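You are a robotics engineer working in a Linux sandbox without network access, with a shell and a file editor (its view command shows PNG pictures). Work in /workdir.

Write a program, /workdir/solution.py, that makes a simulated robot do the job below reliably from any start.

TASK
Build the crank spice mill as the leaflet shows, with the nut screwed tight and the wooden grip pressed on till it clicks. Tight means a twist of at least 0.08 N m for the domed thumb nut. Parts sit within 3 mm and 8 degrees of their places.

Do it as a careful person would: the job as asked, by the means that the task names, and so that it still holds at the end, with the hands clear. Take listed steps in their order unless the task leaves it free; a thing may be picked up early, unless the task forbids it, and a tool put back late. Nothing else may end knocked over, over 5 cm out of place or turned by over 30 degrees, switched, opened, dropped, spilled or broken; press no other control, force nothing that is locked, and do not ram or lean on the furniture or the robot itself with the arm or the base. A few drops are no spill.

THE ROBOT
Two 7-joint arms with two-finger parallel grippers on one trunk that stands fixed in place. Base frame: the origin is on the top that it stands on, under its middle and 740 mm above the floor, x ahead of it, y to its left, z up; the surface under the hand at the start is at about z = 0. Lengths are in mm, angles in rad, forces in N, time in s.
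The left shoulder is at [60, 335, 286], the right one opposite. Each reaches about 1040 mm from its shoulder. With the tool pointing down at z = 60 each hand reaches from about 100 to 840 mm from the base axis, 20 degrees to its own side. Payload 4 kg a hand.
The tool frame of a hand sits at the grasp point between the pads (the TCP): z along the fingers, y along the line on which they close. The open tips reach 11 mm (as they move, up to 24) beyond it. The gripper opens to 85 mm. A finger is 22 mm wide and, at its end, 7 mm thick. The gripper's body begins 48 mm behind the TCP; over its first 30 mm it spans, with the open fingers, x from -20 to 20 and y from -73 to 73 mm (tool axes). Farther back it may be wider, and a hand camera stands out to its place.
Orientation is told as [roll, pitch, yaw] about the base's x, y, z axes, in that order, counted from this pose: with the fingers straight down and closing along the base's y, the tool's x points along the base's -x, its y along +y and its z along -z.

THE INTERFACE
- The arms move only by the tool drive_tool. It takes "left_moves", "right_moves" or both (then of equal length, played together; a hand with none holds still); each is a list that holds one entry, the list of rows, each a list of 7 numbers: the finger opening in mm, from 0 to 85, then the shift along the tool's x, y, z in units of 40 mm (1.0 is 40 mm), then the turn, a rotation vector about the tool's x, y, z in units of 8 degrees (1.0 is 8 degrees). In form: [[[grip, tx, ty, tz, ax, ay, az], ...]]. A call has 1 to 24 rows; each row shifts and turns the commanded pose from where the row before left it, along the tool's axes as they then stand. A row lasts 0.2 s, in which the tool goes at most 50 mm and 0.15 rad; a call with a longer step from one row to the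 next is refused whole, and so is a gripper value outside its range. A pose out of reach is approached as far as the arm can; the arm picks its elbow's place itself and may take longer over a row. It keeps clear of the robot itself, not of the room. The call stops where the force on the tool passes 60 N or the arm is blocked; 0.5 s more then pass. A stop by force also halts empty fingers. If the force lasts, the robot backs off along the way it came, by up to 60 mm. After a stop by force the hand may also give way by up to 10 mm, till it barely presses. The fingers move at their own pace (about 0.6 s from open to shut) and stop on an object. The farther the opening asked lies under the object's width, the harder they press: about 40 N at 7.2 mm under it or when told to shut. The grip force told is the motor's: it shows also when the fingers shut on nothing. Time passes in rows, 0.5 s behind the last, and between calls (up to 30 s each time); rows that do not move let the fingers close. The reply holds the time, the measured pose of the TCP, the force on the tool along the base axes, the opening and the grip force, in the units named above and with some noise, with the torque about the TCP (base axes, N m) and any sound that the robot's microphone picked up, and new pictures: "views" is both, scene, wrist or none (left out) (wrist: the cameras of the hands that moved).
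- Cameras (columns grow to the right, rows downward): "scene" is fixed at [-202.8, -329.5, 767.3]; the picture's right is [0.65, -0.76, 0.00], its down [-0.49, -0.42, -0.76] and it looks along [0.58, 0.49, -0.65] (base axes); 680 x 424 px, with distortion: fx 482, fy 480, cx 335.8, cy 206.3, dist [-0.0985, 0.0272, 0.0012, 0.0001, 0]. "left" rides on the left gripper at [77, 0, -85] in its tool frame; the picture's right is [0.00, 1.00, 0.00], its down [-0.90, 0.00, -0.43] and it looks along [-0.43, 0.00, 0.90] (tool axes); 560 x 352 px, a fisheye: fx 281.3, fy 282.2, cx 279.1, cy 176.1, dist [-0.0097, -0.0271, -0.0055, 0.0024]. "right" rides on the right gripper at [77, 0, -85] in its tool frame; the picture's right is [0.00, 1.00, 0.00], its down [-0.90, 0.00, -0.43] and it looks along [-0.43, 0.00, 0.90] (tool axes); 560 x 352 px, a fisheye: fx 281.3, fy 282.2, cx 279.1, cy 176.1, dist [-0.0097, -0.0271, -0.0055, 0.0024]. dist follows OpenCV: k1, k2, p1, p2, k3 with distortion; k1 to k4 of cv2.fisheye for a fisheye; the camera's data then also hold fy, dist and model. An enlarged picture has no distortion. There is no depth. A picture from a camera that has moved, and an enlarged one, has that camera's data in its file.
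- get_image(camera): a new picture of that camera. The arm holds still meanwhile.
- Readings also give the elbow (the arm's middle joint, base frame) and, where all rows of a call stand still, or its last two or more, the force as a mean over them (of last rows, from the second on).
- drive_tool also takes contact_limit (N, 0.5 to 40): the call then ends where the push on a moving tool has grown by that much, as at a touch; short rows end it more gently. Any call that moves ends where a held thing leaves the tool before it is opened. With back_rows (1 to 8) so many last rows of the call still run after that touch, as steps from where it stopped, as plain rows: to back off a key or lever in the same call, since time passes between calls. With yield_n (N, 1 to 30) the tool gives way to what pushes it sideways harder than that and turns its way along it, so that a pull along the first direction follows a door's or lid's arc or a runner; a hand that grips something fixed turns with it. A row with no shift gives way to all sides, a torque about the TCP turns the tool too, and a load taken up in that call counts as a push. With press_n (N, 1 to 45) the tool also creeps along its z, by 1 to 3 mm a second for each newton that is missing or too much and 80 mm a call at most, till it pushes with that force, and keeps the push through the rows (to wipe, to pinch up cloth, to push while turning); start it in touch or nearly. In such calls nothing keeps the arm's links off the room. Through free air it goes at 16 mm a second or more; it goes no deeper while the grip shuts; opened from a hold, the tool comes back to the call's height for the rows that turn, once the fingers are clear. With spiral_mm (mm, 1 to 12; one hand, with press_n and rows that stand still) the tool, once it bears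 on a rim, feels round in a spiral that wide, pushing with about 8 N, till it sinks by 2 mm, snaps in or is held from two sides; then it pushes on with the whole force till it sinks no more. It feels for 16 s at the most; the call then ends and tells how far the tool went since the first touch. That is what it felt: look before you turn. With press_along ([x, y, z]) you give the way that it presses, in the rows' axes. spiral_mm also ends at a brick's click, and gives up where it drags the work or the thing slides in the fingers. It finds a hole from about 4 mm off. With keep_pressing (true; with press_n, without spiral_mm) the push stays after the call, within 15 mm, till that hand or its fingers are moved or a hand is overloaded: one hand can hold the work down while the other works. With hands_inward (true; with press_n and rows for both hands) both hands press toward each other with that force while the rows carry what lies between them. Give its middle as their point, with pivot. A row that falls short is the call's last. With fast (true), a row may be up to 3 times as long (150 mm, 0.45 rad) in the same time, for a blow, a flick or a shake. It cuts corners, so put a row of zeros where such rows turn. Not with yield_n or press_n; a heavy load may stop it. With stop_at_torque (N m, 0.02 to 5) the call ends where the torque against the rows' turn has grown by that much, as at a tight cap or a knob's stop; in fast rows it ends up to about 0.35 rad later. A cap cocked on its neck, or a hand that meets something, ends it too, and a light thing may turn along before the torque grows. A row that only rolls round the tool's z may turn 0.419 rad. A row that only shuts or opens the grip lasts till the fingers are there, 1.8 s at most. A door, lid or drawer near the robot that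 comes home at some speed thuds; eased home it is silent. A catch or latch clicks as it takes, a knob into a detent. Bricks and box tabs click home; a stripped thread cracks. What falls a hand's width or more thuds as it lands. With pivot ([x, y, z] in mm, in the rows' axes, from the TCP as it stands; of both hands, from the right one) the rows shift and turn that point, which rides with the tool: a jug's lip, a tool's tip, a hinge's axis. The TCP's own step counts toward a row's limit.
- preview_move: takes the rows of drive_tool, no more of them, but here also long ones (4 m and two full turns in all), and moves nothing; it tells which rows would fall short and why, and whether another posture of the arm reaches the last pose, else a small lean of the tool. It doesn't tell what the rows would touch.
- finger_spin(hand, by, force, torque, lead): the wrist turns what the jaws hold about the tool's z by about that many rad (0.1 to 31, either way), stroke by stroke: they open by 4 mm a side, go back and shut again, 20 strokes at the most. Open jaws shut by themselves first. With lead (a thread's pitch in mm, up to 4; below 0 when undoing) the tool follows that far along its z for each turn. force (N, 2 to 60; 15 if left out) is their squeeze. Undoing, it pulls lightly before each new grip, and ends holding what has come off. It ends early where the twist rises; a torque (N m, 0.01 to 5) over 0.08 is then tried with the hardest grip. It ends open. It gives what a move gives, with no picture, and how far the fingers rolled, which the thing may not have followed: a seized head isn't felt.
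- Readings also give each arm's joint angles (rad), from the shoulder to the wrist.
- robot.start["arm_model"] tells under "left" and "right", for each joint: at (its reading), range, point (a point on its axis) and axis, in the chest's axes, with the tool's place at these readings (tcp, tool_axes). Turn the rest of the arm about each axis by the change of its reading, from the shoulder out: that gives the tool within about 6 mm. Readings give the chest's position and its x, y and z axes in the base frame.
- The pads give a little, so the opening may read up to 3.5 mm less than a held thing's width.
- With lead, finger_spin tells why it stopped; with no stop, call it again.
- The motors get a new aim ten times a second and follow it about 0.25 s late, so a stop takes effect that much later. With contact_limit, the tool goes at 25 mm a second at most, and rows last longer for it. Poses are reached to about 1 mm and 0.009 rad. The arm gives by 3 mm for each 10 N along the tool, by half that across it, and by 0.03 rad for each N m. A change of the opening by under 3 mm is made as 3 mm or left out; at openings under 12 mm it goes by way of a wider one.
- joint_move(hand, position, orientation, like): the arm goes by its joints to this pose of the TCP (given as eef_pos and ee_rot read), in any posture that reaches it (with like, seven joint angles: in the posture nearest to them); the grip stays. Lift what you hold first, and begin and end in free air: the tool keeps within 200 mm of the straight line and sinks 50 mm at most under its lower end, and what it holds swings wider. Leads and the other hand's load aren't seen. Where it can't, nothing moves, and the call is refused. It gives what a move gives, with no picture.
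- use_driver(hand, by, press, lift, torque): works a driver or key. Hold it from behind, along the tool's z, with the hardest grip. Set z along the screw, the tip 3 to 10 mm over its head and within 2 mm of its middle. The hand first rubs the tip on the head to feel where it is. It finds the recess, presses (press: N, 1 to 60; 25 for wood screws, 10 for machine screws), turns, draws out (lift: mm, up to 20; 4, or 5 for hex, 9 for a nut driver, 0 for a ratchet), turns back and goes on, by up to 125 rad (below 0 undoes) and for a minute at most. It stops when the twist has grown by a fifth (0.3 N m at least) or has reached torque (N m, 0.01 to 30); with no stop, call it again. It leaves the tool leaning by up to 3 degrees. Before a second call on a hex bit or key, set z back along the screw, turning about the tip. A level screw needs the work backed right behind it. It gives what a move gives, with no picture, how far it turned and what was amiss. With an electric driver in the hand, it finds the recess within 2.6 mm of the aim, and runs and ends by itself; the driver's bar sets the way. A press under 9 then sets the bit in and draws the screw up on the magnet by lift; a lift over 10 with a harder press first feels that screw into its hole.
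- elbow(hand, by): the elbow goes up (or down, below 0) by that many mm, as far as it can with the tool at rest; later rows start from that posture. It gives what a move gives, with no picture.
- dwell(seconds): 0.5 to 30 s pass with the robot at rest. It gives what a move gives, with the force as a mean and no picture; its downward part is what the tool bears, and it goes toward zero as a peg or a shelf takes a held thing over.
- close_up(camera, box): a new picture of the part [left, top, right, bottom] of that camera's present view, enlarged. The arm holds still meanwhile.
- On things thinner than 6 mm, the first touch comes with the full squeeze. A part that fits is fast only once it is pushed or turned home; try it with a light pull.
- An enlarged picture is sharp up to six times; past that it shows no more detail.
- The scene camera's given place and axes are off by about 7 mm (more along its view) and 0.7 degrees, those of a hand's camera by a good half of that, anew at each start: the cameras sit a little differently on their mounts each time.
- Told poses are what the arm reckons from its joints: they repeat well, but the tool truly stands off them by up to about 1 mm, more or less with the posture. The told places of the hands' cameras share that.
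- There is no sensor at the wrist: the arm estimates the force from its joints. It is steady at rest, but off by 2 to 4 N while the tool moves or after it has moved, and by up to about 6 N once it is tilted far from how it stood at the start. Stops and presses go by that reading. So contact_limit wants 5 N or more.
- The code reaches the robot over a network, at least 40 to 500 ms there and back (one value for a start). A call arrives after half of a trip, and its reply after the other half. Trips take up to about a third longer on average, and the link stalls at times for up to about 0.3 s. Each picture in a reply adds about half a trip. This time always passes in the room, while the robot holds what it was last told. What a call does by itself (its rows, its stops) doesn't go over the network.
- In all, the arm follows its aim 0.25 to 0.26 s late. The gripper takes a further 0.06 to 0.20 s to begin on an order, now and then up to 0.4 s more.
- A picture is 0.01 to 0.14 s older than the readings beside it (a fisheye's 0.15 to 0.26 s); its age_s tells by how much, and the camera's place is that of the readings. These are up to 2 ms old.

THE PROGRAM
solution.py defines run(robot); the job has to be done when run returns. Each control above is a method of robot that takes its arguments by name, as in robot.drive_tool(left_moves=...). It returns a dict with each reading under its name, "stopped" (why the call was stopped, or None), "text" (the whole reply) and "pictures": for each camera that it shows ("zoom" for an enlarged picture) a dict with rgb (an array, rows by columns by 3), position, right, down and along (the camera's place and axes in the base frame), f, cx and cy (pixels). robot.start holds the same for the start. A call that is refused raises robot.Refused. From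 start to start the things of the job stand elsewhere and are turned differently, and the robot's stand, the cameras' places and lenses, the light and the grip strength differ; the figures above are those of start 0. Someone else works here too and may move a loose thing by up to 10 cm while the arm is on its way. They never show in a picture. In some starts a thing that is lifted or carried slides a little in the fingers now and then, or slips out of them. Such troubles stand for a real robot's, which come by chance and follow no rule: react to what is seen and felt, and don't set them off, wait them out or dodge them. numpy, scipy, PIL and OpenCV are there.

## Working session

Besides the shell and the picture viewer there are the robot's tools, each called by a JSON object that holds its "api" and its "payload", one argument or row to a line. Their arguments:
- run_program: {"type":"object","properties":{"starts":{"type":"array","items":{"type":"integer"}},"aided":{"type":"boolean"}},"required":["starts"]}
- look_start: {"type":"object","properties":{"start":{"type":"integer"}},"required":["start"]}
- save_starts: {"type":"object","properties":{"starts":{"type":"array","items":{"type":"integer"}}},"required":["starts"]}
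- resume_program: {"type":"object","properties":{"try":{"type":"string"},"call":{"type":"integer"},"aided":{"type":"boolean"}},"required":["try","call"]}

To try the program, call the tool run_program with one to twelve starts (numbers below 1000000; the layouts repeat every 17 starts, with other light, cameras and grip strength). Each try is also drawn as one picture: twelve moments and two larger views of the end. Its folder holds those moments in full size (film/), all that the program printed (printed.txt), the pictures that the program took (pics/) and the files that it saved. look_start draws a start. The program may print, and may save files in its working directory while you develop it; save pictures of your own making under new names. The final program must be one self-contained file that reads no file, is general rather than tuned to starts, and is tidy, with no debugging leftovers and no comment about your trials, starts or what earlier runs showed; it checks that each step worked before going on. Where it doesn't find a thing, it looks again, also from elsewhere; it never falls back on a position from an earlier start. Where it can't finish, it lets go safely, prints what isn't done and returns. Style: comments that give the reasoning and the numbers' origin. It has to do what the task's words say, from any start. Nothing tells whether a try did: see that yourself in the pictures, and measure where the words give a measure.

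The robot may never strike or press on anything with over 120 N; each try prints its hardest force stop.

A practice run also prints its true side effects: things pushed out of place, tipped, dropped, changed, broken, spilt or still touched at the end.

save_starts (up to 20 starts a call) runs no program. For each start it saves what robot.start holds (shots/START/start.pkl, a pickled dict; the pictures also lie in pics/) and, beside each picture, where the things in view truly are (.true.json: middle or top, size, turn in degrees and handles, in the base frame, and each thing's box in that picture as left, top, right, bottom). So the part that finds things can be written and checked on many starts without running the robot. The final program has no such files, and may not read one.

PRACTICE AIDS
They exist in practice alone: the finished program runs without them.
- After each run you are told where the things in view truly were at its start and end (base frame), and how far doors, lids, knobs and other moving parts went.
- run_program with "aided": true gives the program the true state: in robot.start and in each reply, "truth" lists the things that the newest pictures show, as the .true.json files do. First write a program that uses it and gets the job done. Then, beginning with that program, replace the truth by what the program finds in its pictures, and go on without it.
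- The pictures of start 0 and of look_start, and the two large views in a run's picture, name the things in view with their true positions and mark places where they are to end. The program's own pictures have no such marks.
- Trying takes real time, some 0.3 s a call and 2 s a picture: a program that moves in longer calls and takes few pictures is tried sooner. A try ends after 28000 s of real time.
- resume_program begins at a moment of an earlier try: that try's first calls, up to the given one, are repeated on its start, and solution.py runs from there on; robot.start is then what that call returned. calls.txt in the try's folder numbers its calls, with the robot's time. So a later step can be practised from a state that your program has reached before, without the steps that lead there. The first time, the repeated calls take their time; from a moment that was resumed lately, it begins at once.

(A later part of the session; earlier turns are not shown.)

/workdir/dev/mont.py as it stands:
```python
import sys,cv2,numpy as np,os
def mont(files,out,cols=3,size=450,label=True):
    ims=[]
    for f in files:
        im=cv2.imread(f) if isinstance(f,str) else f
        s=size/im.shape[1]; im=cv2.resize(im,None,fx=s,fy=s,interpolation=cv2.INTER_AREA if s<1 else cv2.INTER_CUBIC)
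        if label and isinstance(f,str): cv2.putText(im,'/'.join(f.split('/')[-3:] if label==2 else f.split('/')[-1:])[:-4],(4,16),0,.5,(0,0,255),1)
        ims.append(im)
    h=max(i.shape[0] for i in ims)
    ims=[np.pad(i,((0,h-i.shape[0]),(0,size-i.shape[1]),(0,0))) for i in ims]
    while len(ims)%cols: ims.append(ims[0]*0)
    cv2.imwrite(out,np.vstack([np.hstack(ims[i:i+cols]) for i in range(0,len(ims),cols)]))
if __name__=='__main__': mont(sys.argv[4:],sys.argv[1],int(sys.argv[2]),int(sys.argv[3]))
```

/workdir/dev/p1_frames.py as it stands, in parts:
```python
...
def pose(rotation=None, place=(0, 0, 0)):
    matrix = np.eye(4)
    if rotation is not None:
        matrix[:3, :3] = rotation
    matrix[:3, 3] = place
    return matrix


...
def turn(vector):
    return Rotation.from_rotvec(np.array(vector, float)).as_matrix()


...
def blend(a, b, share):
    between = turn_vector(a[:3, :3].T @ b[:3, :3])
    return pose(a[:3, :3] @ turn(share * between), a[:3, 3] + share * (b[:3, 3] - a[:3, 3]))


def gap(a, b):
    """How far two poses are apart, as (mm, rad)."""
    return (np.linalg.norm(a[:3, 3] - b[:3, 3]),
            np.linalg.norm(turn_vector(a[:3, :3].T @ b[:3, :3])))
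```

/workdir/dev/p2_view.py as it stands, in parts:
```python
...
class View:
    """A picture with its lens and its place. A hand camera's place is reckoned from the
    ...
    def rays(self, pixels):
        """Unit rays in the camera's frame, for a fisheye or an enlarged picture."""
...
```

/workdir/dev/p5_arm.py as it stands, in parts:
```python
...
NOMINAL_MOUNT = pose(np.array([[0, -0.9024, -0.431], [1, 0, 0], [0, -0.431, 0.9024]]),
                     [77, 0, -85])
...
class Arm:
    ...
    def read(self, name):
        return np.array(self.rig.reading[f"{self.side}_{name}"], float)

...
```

{"api": "run_program", "payload": {
  "starts": [0],
  "aided": true
}}

```text
start 0: the program ran to its end; ended at 242 s after 199 calls; force stops 0; side effects: none; picture: runs/005_start0/film.png
truly, at the start (base frame, mm): mill body middle [433.0, 171.0, 43.0], turned -81.0 degrees; grounds drawer middle [266.0, 397.0, 24.0], turned -94.0 degrees; ring burr middle [274.0, 537.0, 19.0], turned 164.0 degrees; burr spindle middle [445.0, 384.0, 78.0], turned -94.0 degrees; brass hopper middle [383.0, 489.0, 29.0], turned -94.0 degrees; hopper cover middle [260.0, 6.0, 17.0], turned -94.0 degrees; spacer collar middle [367.0, 25.0, 10.0], turned -94.0 degrees; setting ring middle [363.0, -30.0, 9.0], turned -94.0 degrees; crank arm middle [490.0, -120.0, 22.0], turned -68.0 degrees; domed thumb nut middle [360.0, -88.0, 14.0], turned -94.0 degrees; crank grip middle [226.0, -95.0, 21.0], turned -46.0 degrees; crank tray middle [338.0, -29.0, 7.0], turned -94.0 degrees; burr tray middle [349.0, 441.0, 8.0], turned -94.0 degrees; leaflet middle [624.0, 164.0, 133.0], turned -90.0 degrees
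truly, at the end (base frame, mm): mill body middle [433.0, 171.0, 43.0], turned -81.0 degrees; grounds drawer middle [266.0, 397.0, 24.0], turned -94.0 degrees; ring burr middle [274.0, 537.0, 19.0], turned 164.0 degrees; burr spindle middle [445.0, 384.0, 78.0], turned -94.0 degrees; brass hopper middle [383.0, 489.0, 29.0], turned -94.0 degrees; hopper cover middle [260.0, 6.0, 17.0], turned -94.0 degrees; spacer collar middle [367.0, 25.0, 10.0], turned -94.0 degrees; setting ring middle [363.0, -30.0, 9.0], turned -94.0 degrees; crank arm middle [490.0, -120.0, 22.0], turned -68.0 degrees; domed thumb nut middle [360.0, -88.0, 14.0], turned -94.0 degrees; crank grip middle [226.0, -95.0, 21.0], turned -46.0 degrees; burr tray middle [349.0, 441.0, 8.0], turned -94.0 degrees; crank tray middle [338.0, -29.0, 7.0], turned -94.0 degrees; leaflet middle [624.0, 164.0, 133.0], turned -90.0 degrees
 gf 0.1 J [ 1.77  0.62  0.96  1.8  -0.59  1.04 -1.83] stop None
hopper cover posture [394.81   0.69  -2.23] strain 0.0
hopper cover r t 208.2 pos [272.6, -31.4, 119.5] lag [ 0.9 -1.2 -0.1] rot [0.0, -0.002, 1.887] F [0.8, -0.9, 3.8] T [-0.03, 0.07, -0.08] w 85.1 gf 0.0 J [ 1.63  0.55  0.96  2.07 -0.61  0.84 -1.56] stop None
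hopper cover posture [241.06   0.69   3.01] strain 1.31
hopper cover r t 213.7 pos [270.2, -76.5, 101.6] lag [ 1.  -0.6  0.2] rot [0.003, -0.702, 1.684] F [-0.4, -0.4, 1.3] T [-0.07, -0.18, -0.15] w 85.1 gf 0.1 J [ 0.41  0.52  0.24  2.53 -1.55  0.82 -0.15] stop None
crank grip posture [378.56   0.77  -2.39] strain 0.14
crank grip r t 218.8 pos [206.8, -32.9, 155.8] lag [ 1.1 -0.7  0.1] rot [0.004, 0.002, 1.887] F [-0.7, 0.6, 2.4] T [-0.22, -0.09, -0.04] w 85.1 gf 0.2 J [ 1.37  0.28  0.33  2.11 -0.13  0.78 -2.22] stop None
crank grip posture [304.93   0.58  -2.12] strain 0.0
crank grip r t 222.9 pos [239.1, -131.9, 123.3] lag [ 1.4 -0.7 -0.3] rot [0.002, -0.001, 1.887] F [-0.6, 0.3, 0.6] T [-0.19, -0.19, 0.07] w 85.1 gf 0.1 J [ 1.22  0.23  0.46  2.35 -0.19  0.59 -1.87] stop None
crank grip posture [206.04   0.7    0.01] strain 2.09
the right hand fell 100 mm and 0.54 rad short (stopped in row 7 (right hand): the arm was blocked (upper arm on something outside); the commanded pose is now the measured one)
crank grip r t 230.1 pos [236.3, -143.2, 199.1] lag [-0.1  0.1  0. ] rot [-0.03, -0.183, 1.85] F [-0.8, -2.0, -0.4] T [0.31, -0.13, -0.12] w 85.1 gf 0.0 J [-0.83  0.32 -1.7   2.28  0.26  0.79 -2.32] stop None
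crank arm posture [523.2    0.99  -1.86] strain 0.0
crank arm r t 234.6 pos [469.4, -56.9, 156.7] lag [-0.3  0.3 -0. ] rot [0.004, -0.003, 1.882] F [0.4, -3.7, 2.4] T [0.43, 0.05, -0.04] w 85.1 gf 0.1 J [ 0.06  0.77 -0.92  1.55  0.65  1.15 -2.38] stop None
crank arm posture [495.15   0.87  -1.64] strain 0.0
crank arm r t 238.7 pos [501.6, -155.6, 124.3] lag [-0.1  0.6 -0.3] rot [0.0, -0.004, 1.883] F [-0.9, -2.1, 1.3] T [0.22, -0.09, 0.0] w 85.1 gf 0.2 J [-0.17  0.8  -0.93  1.66  0.71  1.06 -2.23] stop None
crank arm posture [466.07   1.01  -0.72] strain 0.0
the right hand fell 102 mm and 0.55 rad short (stopped in row 7 (right hand): the arm was blocked (upper arm on something outside); the commanded pose is now the measured one)
crank arm r t 241.8 pos [500.7, -164.1, 201.0] lag [0.1 0.  0.1] rot [-0.03, -0.167, 1.846] F [-0.5, -1.6, 0.4] T [0.08, -0.08, -0.14] w 85.1 gf 0.1 J [-0.38  0.71 -1.08  1.61  0.52  1.12 -2.07] stop None
```

```bash
cd /workdir; grep -v '^$' runs/005_start0/printed.txt | sed -E 's/ F \[.* J / J /; s/ stop None//; s/lag.*rot/rot/' | paste - - | awk '{$1=$1};1' | cut -c1-210
```

```text
brass hopper posture [421.75 1.04 1.27] strain 0.0 brass hopper l t 8.6 pos [381.0, 426.7, 233.9] rot [0.0, 0.0, -1.599] J [-0.03 0.15 0.31 1.96 -0.05 1.04 -1.18]
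brass hopper posture [451.82 0.96 0.93] strain 0.0 brass hopper l t 13.4 pos [384.9, 563.4, 191.6] rot [0.0, 0.0, -1.599] J [-0.32 0.36 0.4 1.85 -0.17 0.97 -0.74]
brass hopper posture [374.95 0.88 2.23] strain 0.0 brass hopper l t 19.2 pos [311.2, 510.8, 191.2] rot [-0.002, 0.002, -0.302] J [-0.04 0.18 0.68 2.12 -0.14 0.89 -2.04]
brass hopper posture [482.58 1. -0.08] strain 0.0 brass hopper l t 27.7 pos [452.3, 514.0, 191.9] rot [0.002, 0.002, -2.798] J [-0.35 0.41 0.13 1.74 -0.06 1. 0.16]
brass hopper posture [428.34 0.93 -1.3 ] strain 0.0 brass hopper l t 33.7 pos [419.0, 423.2, 191.0] rot [-0.002, -0.004, 2.081] J [-0.42 0.3 -0.2 1.92 0.08 0.93 1.24]
brass hopper posture [549.07 1.44 0.48] strain 0.0 brass hopper l t 43.2 pos [375.1, 588.3, 122.1] rot [0.003, -0.698, -1.499] J [-0.79 0.85 0.35 1.48 -0.59 1.54 -0.3 ]
ring burr posture [314.29 0.74 0.97] strain 0.0 ring burr l t 47.9 pos [271.3, 471.0, 163.9] rot [0.001, 0.0, -1.595] J [-0.25 0.09 0.38 2.31 -0.05 0.74 -0.89]
ring burr posture [360.59 0.67 0.69] strain 0.0 ring burr l t 51.8 pos [273.9, 580.3, 130.4] rot [0.001, 0.0, -1.595] J [-0.47 0.34 0.5 2.16 -0.25 0.7 -0.4 ]
ring burr posture [367.86 0.68 -0.36] strain 0.0 ring burr l t 57.0 pos [313.0, 550.6, 130.4] rot [0.0, 0.002, -2.794] J [-0.49 0.33 0.29 2.13 -0.15 0.69 0.53]
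ring burr posture [518.73 1.39 0.33] strain 0.0 ring burr l t 65.8 pos [257.3, 626.5, 108.0] rot [-0.002, -0.702, -1.396] J [-0.93 0.87 0.55 1.6 -0.59 1.54 -0.03]
grounds drawer posture [302.17 0.9 1.55] strain 0.0 grounds drawer l t 71.0 pos [263.7, 332.7, 199.0] rot [-0.002, -0.004, -1.597] J [-0.18 -0.1 -0.14 2.34 -0.02 0.9 -1.49]
grounds drawer posture [302.97 0.73 1.02] strain 0.0 grounds drawer l t 74.7 pos [266.2, 455.5, 161.1] rot [-0.002, -0.004, -1.597] J [-0.4 0.08 0.16 2.34 -0.02 0.73 -0.96]
grounds drawer posture [329.95 0.74 -0.12] strain 0.0 grounds drawer l t 80.2 pos [323.5, 404.5, 160.8] rot [-0.002, 0.0, -2.995] J [-0.26 0.15 0.02 2.26 0. 0.74 0.13]
grounds drawer posture [286.09 0.72 -1.38] strain 0.31 grounds drawer l t 85.9 pos [277.5, 338.6, 160.9] rot [0.0, -0.002, 1.784] J [-0.14 0.03 -0.1 2.39 0.01 0.72 1.4 ]
grounds drawer posture [266.8 0.89 -0.35] strain 0.74 grounds drawer l t 91.4 pos [234.3, 293.2, 137.8] rot [0.0, -0.599, 1.283] J [ 0.48 0.39 -0.67 2.45 0.72 1.03 0.1 ]
tip posture [455.65 1.04 1.57] strain 0.0 tip l t 101.0 pos [442.2, 323.8, 221.9] rot [0.0, -0.003, -1.597] J [-0.04 0.27 -0.07 1.83 0.02 1.04 -1.57]
tip posture [447.72 0.96 1.37] strain 0.0 tip l t 104.7 pos [444.0, 402.9, 193.4] rot [0.0, -0.003, -1.597] J [-0.23 0.33 -0.05 1.86 0.02 0.96 -1.37]
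tip posture [429.84 0.93 2.69] strain 0.61 tip l t 109.9 pos [425.4, 389.0, 193.0] rot [0.0, 0.002, -0.3] J [-0. 0.28 0.2 1.93 -0.07 0.94 -2.6 ]
tip posture [529.23 1.57 0.6 ] strain 0.0 tip l t 118.0 pos [444.6, 427.1, 207.0] rot [-0.003, -0.899, -1.592] J [-0.81 0.73 -0.15 1.55 -0.55 1.53 -0.67]
tip posture [334.57 1.07 0.58] strain 0.0 tip l t 122.6 pos [412.9, 414.6, 207.1] rot [-0.002, -0.902, -0.792] J [-1. 0.4 -0.05 2.24 -1.06 1.06 -0.58]
mill body posture [516.78 1.17 2.11] strain 0.0 mill body l t 128.4 pos [430.5, 98.6, 247.9] rot [0.002, 0.002, -1.592] J [ 0.27 0.39 -0.4 1.6 0.16 1.18 -2.26]
mill body posture [454.88 1.01 1.81] strain 0.0 mill body l t 132.9 pos [433.6, 232.0, 212.5] rot [0.0, -0.002, -1.599] J [ 0. 0.31 -0.32 1.83 0.11 1.02 -1.91]
mill body posture [419.83 0.98 2.92] strain 0.96 mill body l t 138.0 pos [381.2, 204.6, 212.6] rot [-0.005, -0.003, -0.599] J [ 0.23 0.21 -0.16 1.96 0.03 0.97 -2.94]
mill body posture [726.27 1.76 2.43] strain 0.98 the right hand fell 43 mm and 0.00 rad short (out of reach)
mill body r t 147.2 pos [499.3, 174.7, 280.0] rot [-0.002, -0.002, 0.145] J [0.85 1.13 0. 0.04 0. 1.97 2.44] mill body posture [619.13 1.27 2.27] strain 0.0
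mill body r t 152.4 pos [364.9, 160.3, 196.9] rot [0.003, 0.002, 0.154] J [ 1. 0.72 -0.01 1.16 0. 1.26 2.28] mill body posture [468.1 0.84 1.06] strain 0.0
mill body r t 157.2 pos [298.8, 149.9, 154.5] rot [0.0, -0.698, 0.153] J [1.78 0.65 0.46 1.82 0.7 0.63 1.31] mill body posture [344.93 0.43 -2.32] strain 0.03
mill body r t 161.8 pos [321.6, 93.8, 154.3] rot [0.0, -0.7, 0.6] J [ 2. 0.62 1.04 2.24 1.13 -0.15 1.35] crank tray posture [465.68 0.95 1.5 ] strain 0.0
crank tray r t 168.1 pos [398.0, -84.1, 183.2] rot [0.002, -0.002, -1.0] J [ 0.81 0.39 0.25 1.8 -0.12 0.96 1.63] crank tray posture [474.3 0.88 1.22] strain 0.0
crank tray r t 174.0 pos [331.8, 18.8, 145.3] rot [0.002, -0.002, -0.998] J [ 1.04 0.5 0.2 1.78 -0.12 0.88 1.35] crank tray posture [513.34 0.95 -0.13] strain 0.0
crank tray r t 181.8 pos [411.5, 4.7, 145.4] rot [0.002, 0.002, -2.498] J [ 1.12 0.62 0.56 1.63 -0.38 1. 0.21] crank tray posture [436.68 0.82 -1.92] strain 0.0
crank tray r t 190.2 pos [382.4, -86.0, 145.4] rot [0.002, -0.005, 1.885] J [ 1.36 0.61 1.07 1.92 -0.64 1. -1.25] crank tray posture [340.7 0.82 -0.5 ] strain 0.0
crank tray r t 197.0 pos [377.1, -147.6, 111.0] rot [-0.002, -0.702, 1.69] J [ 0.54 0.7 0.84 2.22 -1.24 1.29 -0.27] hopper cover posture [473.03 0.89 -2.42] strain 0.18
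hopper cover r t 204.1 pos [240.7, 68.2, 152.4] rot [0.0, -0.002, 1.887] J [ 1.77 0.62 0.96 1.8 -0.59 1.04 -1.83] hopper cover posture [394.81 0.69 -2.23] strain 0.0
hopper cover r t 208.2 pos [272.6, -31.4, 119.5] rot [0.0, -0.002, 1.887] J [ 1.63 0.55 0.96 2.07 -0.61 0.84 -1.56] hopper cover posture [241.06 0.69 3.01] strain 1.31
hopper cover r t 213.7 pos [270.2, -76.5, 101.6] rot [0.003, -0.702, 1.684] J [ 0.41 0.52 0.24 2.53 -1.55 0.82 -0.15] crank grip posture [378.56 0.77 -2.39] strain 0.14
crank grip r t 218.8 pos [206.8, -32.9, 155.8] rot [0.004, 0.002, 1.887] J [ 1.37 0.28 0.33 2.11 -0.13 0.78 -2.22] crank grip posture [304.93 0.58 -2.12] strain 0.0
crank grip r t 222.9 pos [239.1, -131.9, 123.3] rot [0.002, -0.001, 1.887] J [ 1.22 0.23 0.46 2.35 -0.19 0.59 -1.87] crank grip posture [206.04 0.7 0.01] strain 2.09
the right hand fell 100 mm and 0.54 rad short (stopped in row 7 (right hand): the arm was blocked (upper arm on something outside); the commanded pose is now the measured one) crank grip r t 230.1 pos [236.3, -
crank arm posture [523.2 0.99 -1.86] strain 0.0 crank arm r t 234.6 pos [469.4, -56.9, 156.7] rot [0.004, -0.003, 1.882] J [ 0.06 0.77 -0.92 1.55 0.65 1.15 -2.38]
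crank arm posture [495.15 0.87 -1.64] strain 0.0 crank arm r t 238.7 pos [501.6, -155.6, 124.3] rot [0.0, -0.004, 1.883] J [-0.17 0.8 -0.93 1.66 0.71 1.06 -2.23]
crank arm posture [466.07 1.01 -0.72] strain 0.0 the right hand fell 102 mm and 0.55 rad short (stopped in row 7 (right hand): the arm was blocked (upper arm on something outside); the commanded pose is now the
crank arm r t 241.8 pos [500.7, -164.1, 201.0] rot [-0.03, -0.167, 1.846] J [-0.38 0.71 -1.08 1.61 0.52 1.12 -2.07]
```

```bash
cd /workdir; cat > dev/off.py <<'E'
"""offline helpers"""
import sys,pickle,os,time,glob,json,types
sys.path.insert(0,'/workdir/dev')
from mont import mont
for _f in sorted(glob.glob('/workdir/dev/p[0-9]*_*.py')): exec(compile(open(_f).read(),_f,'exec'))
np.set_printoptions(suppress=True,precision=2,linewidth=200)
class FakeArm:
    def __init__(s,side): s.side=side; s.mount=NOMINAL_MOUNT.copy()
def thaw(d,arms):
    rgb=cv2.imdecode(np.frombuffer(d['png'],np.uint8),1); t=d['told']
    pic=dict(rgb=rgb,f=d['focal'][0],fy=d['focal'][1],cx=d['centre'][0],cy=d['centre'][1],model=d['lens'],dist=d['dist'],right=t[:3,0],down=t[:3,1],along=t[:3,2],position=t[:3,3])
    a=arms.get(d['side'])
    if a: a.pose=d['tool']; a.width=d['opening']
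    v=View(pic,a); v.tag=d['tag']; v.side=d['side']; v.used_mount=d['mount']; return v
def load(path):
    arms={s:FakeArm(s) for s in('left','right')}
    return [thaw(d,arms) for d in pickle.load(open(path,'rb'))],arms
E
cat > /tmp/cal.py <<'E'
exec(open('/workdir/dev/off.py').read())
V0,arms=load('runs/005_start0/D.pkl')
sift=cv2.SIFT_create(contrastThreshold=0.015,enable_precise_upscale=True)
out={}
for side in arms:
  for use in ('wide','all'):
    V=[v for v in V0 if v.side==side and (v.tag=='wide' or use=='all' and v.tag in('mill body','crank tray','grounds drawer'))]
    F=[]
    for v in V:
        g=cv2.cvtColor(v.rgb,cv2.COLOR_RGB2GRAY); m=np.full(g.shape,255,np.uint8)
        if v.lens: m[210:]=0; m[210:335,200:360]=255
        k,de=sift.detectAndCompute(g,m); F.append((v.rays(np.array([a.pt for a in k])),de))
    M=[]; bf=cv2.BFMatcher()
    for i in range(len(V)):
        for j in range(i):
            if gap(V[i].camera,V[j].camera)[0]<30: continue
            for a,b in bf.knnMatch(F[i][1],F[j][1],k=2):
                if a.distance<.75*b.distance: M.append((i,j,*F[i][0][a.queryIdx],*F[j][0][a.trainIdx]))
    M0=np.array(M)
    for hyp in 'ABC':
        C=np.array([v.camera if hyp=='A' else v.told if hyp=='B' else blend(v.camera,v.told,-1) for v in V]); Rs=C[:,:3,:3]; Ps=C[:,:3,3]
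        def res(x,M):
            R=Rs@turn(x[3:]/1000); P=Ps+Rs@x[:3]
            i,j=M[:,0].astype(int),M[:,1].astype(int)
            a=np.einsum('nij,nj->ni',R[i],M[:,2:5]); b=np.einsum('nij,nj->ni',R[j],M[:,5:8]); t=P[j]-P[i]
            e=np.einsum('ni,ni->n',np.cross(a,b),t)
            return 281*e/np.sqrt((np.cross(a,t)**2).sum(1)+(np.cross(b,t)**2).sum(1))
        M=M0[abs(res(np.zeros(6),M0))<8]
        r=least_squares(res,np.zeros(6),args=(M,),loss='cauchy',f_scale=.3)
        print(side,use,hyp,len(M),r.x,np.median(abs(res(r.x,M))).round(3),r.cost.round(1),np.sqrt(np.diag(np.linalg.inv(r.jac.T@r.jac)))*.3)
        if hyp=='A': out[side]=NOMINAL_MOUNT@pose(turn(r.x[3:]/1000),r.x[:3])
pickle.dump(out,open('/tmp/mount0.pkl','wb'))
E
time python3 /tmp/cal.py
```

```text
left wide A 303 [ -4.71  13.56 -30.45  -0.62  -4.29   3.35] 0.443 26.6 [ 0.33  8.94 18.64  0.49  0.93  0.53]
left wide B 305 [-4.13 -0.62 -1.88 -1.91 -4.54  0.65] 0.39 26.8 [ 0.33 11.13 23.23  0.57  0.92  0.55]
left wide C 302 [ -4.95  20.31 -43.58   0.57  -4.72   6.54] 0.561 28.1 [ 0.35  7.32 15.25  0.44  1.02  0.56]
left all A 821 [-4.79 -3.01  4.01 -0.45 -3.45  2.69] 0.854 102.2 [0.22 0.46 0.93 0.36 0.7  0.38]
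left all B 824 [-4.24 -2.93  3.68 -0.29 -4.38  0.11] 0.796 100.2 [0.24 0.53 0.95 0.84 0.75 0.43]
left all C 820 [-5.36 -2.78  4.49  0.62 -2.66  5.29] 0.98 107.4 [0.26 0.51 1.03 0.39 0.8  0.42]
right wide A 746 [ 3.9   1.02  0.05 -0.65  4.02 -5.16] 0.512 68.6 [0.17 0.3  0.21 0.82 0.49 0.38]
right wide B 742 [ 4.03  1.41 -0.19  0.3   4.83 -6.09] 0.512 67.2 [0.16 0.3  0.2  0.87 0.47 0.37]
right wide C 747 [ 3.45 -1.05  0.67 -5.33  3.97 -3.56] 0.568 70.6 [0.16 0.13 0.28 0.64 0.54 0.41]
right all A 1237 [ 3.34  1.44 -0.01  1.01  4.95 -5.1 ] 0.652 134.5 [0.12 0.26 0.24 0.66 0.41 0.33]
right all B 1230 [ 3.66  1.79 -0.24  1.82  5.5  -6.36] 0.635 133.5 [0.14 0.25 0.2  0.69 0.44 0.32]
right all C 1242 [ 2.82 -0.93  0.93 -3.2   5.18 -3.34] 0.72 138.0 [0.15 0.12 0.25 0.51 0.46 0.37]
real	0m4.137s
user	0m5.253s
sys	0m0.462s
```

```bash
cd /workdir; cat > /tmp/v.py <<'E'
exec(open('/workdir/dev/off.py').read())
V,arms=load('runs/005_start0/D.pkl')
def pick(tags,idx=None):
    o=[]
    for i,v in enumerate(V):
        if v.tag in tags and (idx is None or i in idx):
            im=np.uint8(255*(v.rgb[:,:,::-1]/255.)**.75).copy(); cv2.putText(im,f'{i} {v.tag}',(5,25),0,.8,(0,0,255),2); o.append(im)
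    return o
print([(i,v.tag) for i,v in enumerate(V)])
mont(pick(['tip','cone']),'/tmp/a.png',4,400)
mont(pick(['mill body','bore']),'/tmp/b.png',5,330)
E
python3 /tmp/v.py
```

```text
[(0, 'wide'), (1, 'brass hopper'), (2, 'ring burr'), (3, 'grounds drawer'), (4, 'wide'), (5, 'brass hopper'), (6, 'ring burr'), (7, 'grounds drawer'), (8, 'wide'), (9, 'brass hopper'), (10, 'ring burr'), (11, 'grounds drawer'), (12, 'wide'), (13, 'brass hopper'), (14, 'ring burr'), (15, 'grounds drawer'), (16, 'wide'), (17, 'brass hopper'), (18, 'ring burr'), (19, 'grounds drawer'), (20, 'brass hopper'), (21, 'ring burr'), (22, 'ring burr'), (23, 'ring burr'), (24, 'ring burr'), (25, 'grounds drawer'), (26, 'grounds drawer'), (27, 'grounds drawer'), (28, 'grounds drawer'), (29, 'grounds drawer'), (30, 'tip'), (31, 'cone'), (32, 'tip'), (33, 'cone'), (34, 'tip'), (35, 'cone'), (36, 'tip'), (37, 'cone'), (38, 'tip'), (39, 'cone'), (40, 'wide'), (41, 'mill body'), (42, 'bore'), (43, 'wide'), (44, 'mill body'), (45, 'bore'), (46, 'wide'), (47, 'mill body'), (48, 'bore'), (49, 'wide'), (50, 'mill body'), (51, 'bore'), (52, 'wide'), (53, 'mill body'), (54, 'bore'), (55, 'wide'), (56, 'mill body'), (57, 'bore'), (58, 'wide'), (59, 'mill body'), (60, 'bore'), (61, 'wide'), (62, 'crank tray'), (63, 'spacer collar'), (64, 'setting ring'), (65, 'domed thumb nut'), (66, 'hopper cover'), (67, 'crank grip'), (68, 'crank arm'), (69, 'wide'), (70, 'crank tray'), (71, 'spacer collar'), (72, 'setting ring'), (73, 'domed thumb nut'), (74, 'hopper cover'), (75, 'crank grip'), (76, 'crank arm'), (77, 'wide'), (78, 'crank tray'), (79, 'spacer collar'), (80, 'setting ring'), (81, 'domed thumb nut'), (82, 'hopper cover'), (83, 'crank grip'), (84, 'crank arm'), (85, 'wide'), (86, 'crank tray'), (87, 'spacer collar'),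 (88, 'setting ring'), (89, 'domed thumb nut'), (90, 'hopper cover'), (91, 'crank grip'), (92, 'crank arm'), (93, 'wide'), (94, 'crank tray'), (95, 'spacer collar'), (96, 'setting ring'), (97, 'domed thumb nut'), (98, 'hopper cover'), (99, 'crank grip'), (100, 'crank arm'), (101, 'hopper cover'), (102, 'hopper cover'), (103, 'hopper cover'), (104, 'crank grip'), (105, 'crank grip'), (106, 'crank grip'), (107, 'crank arm'), (108, 'crank arm'), (109, 'crank arm')]
```

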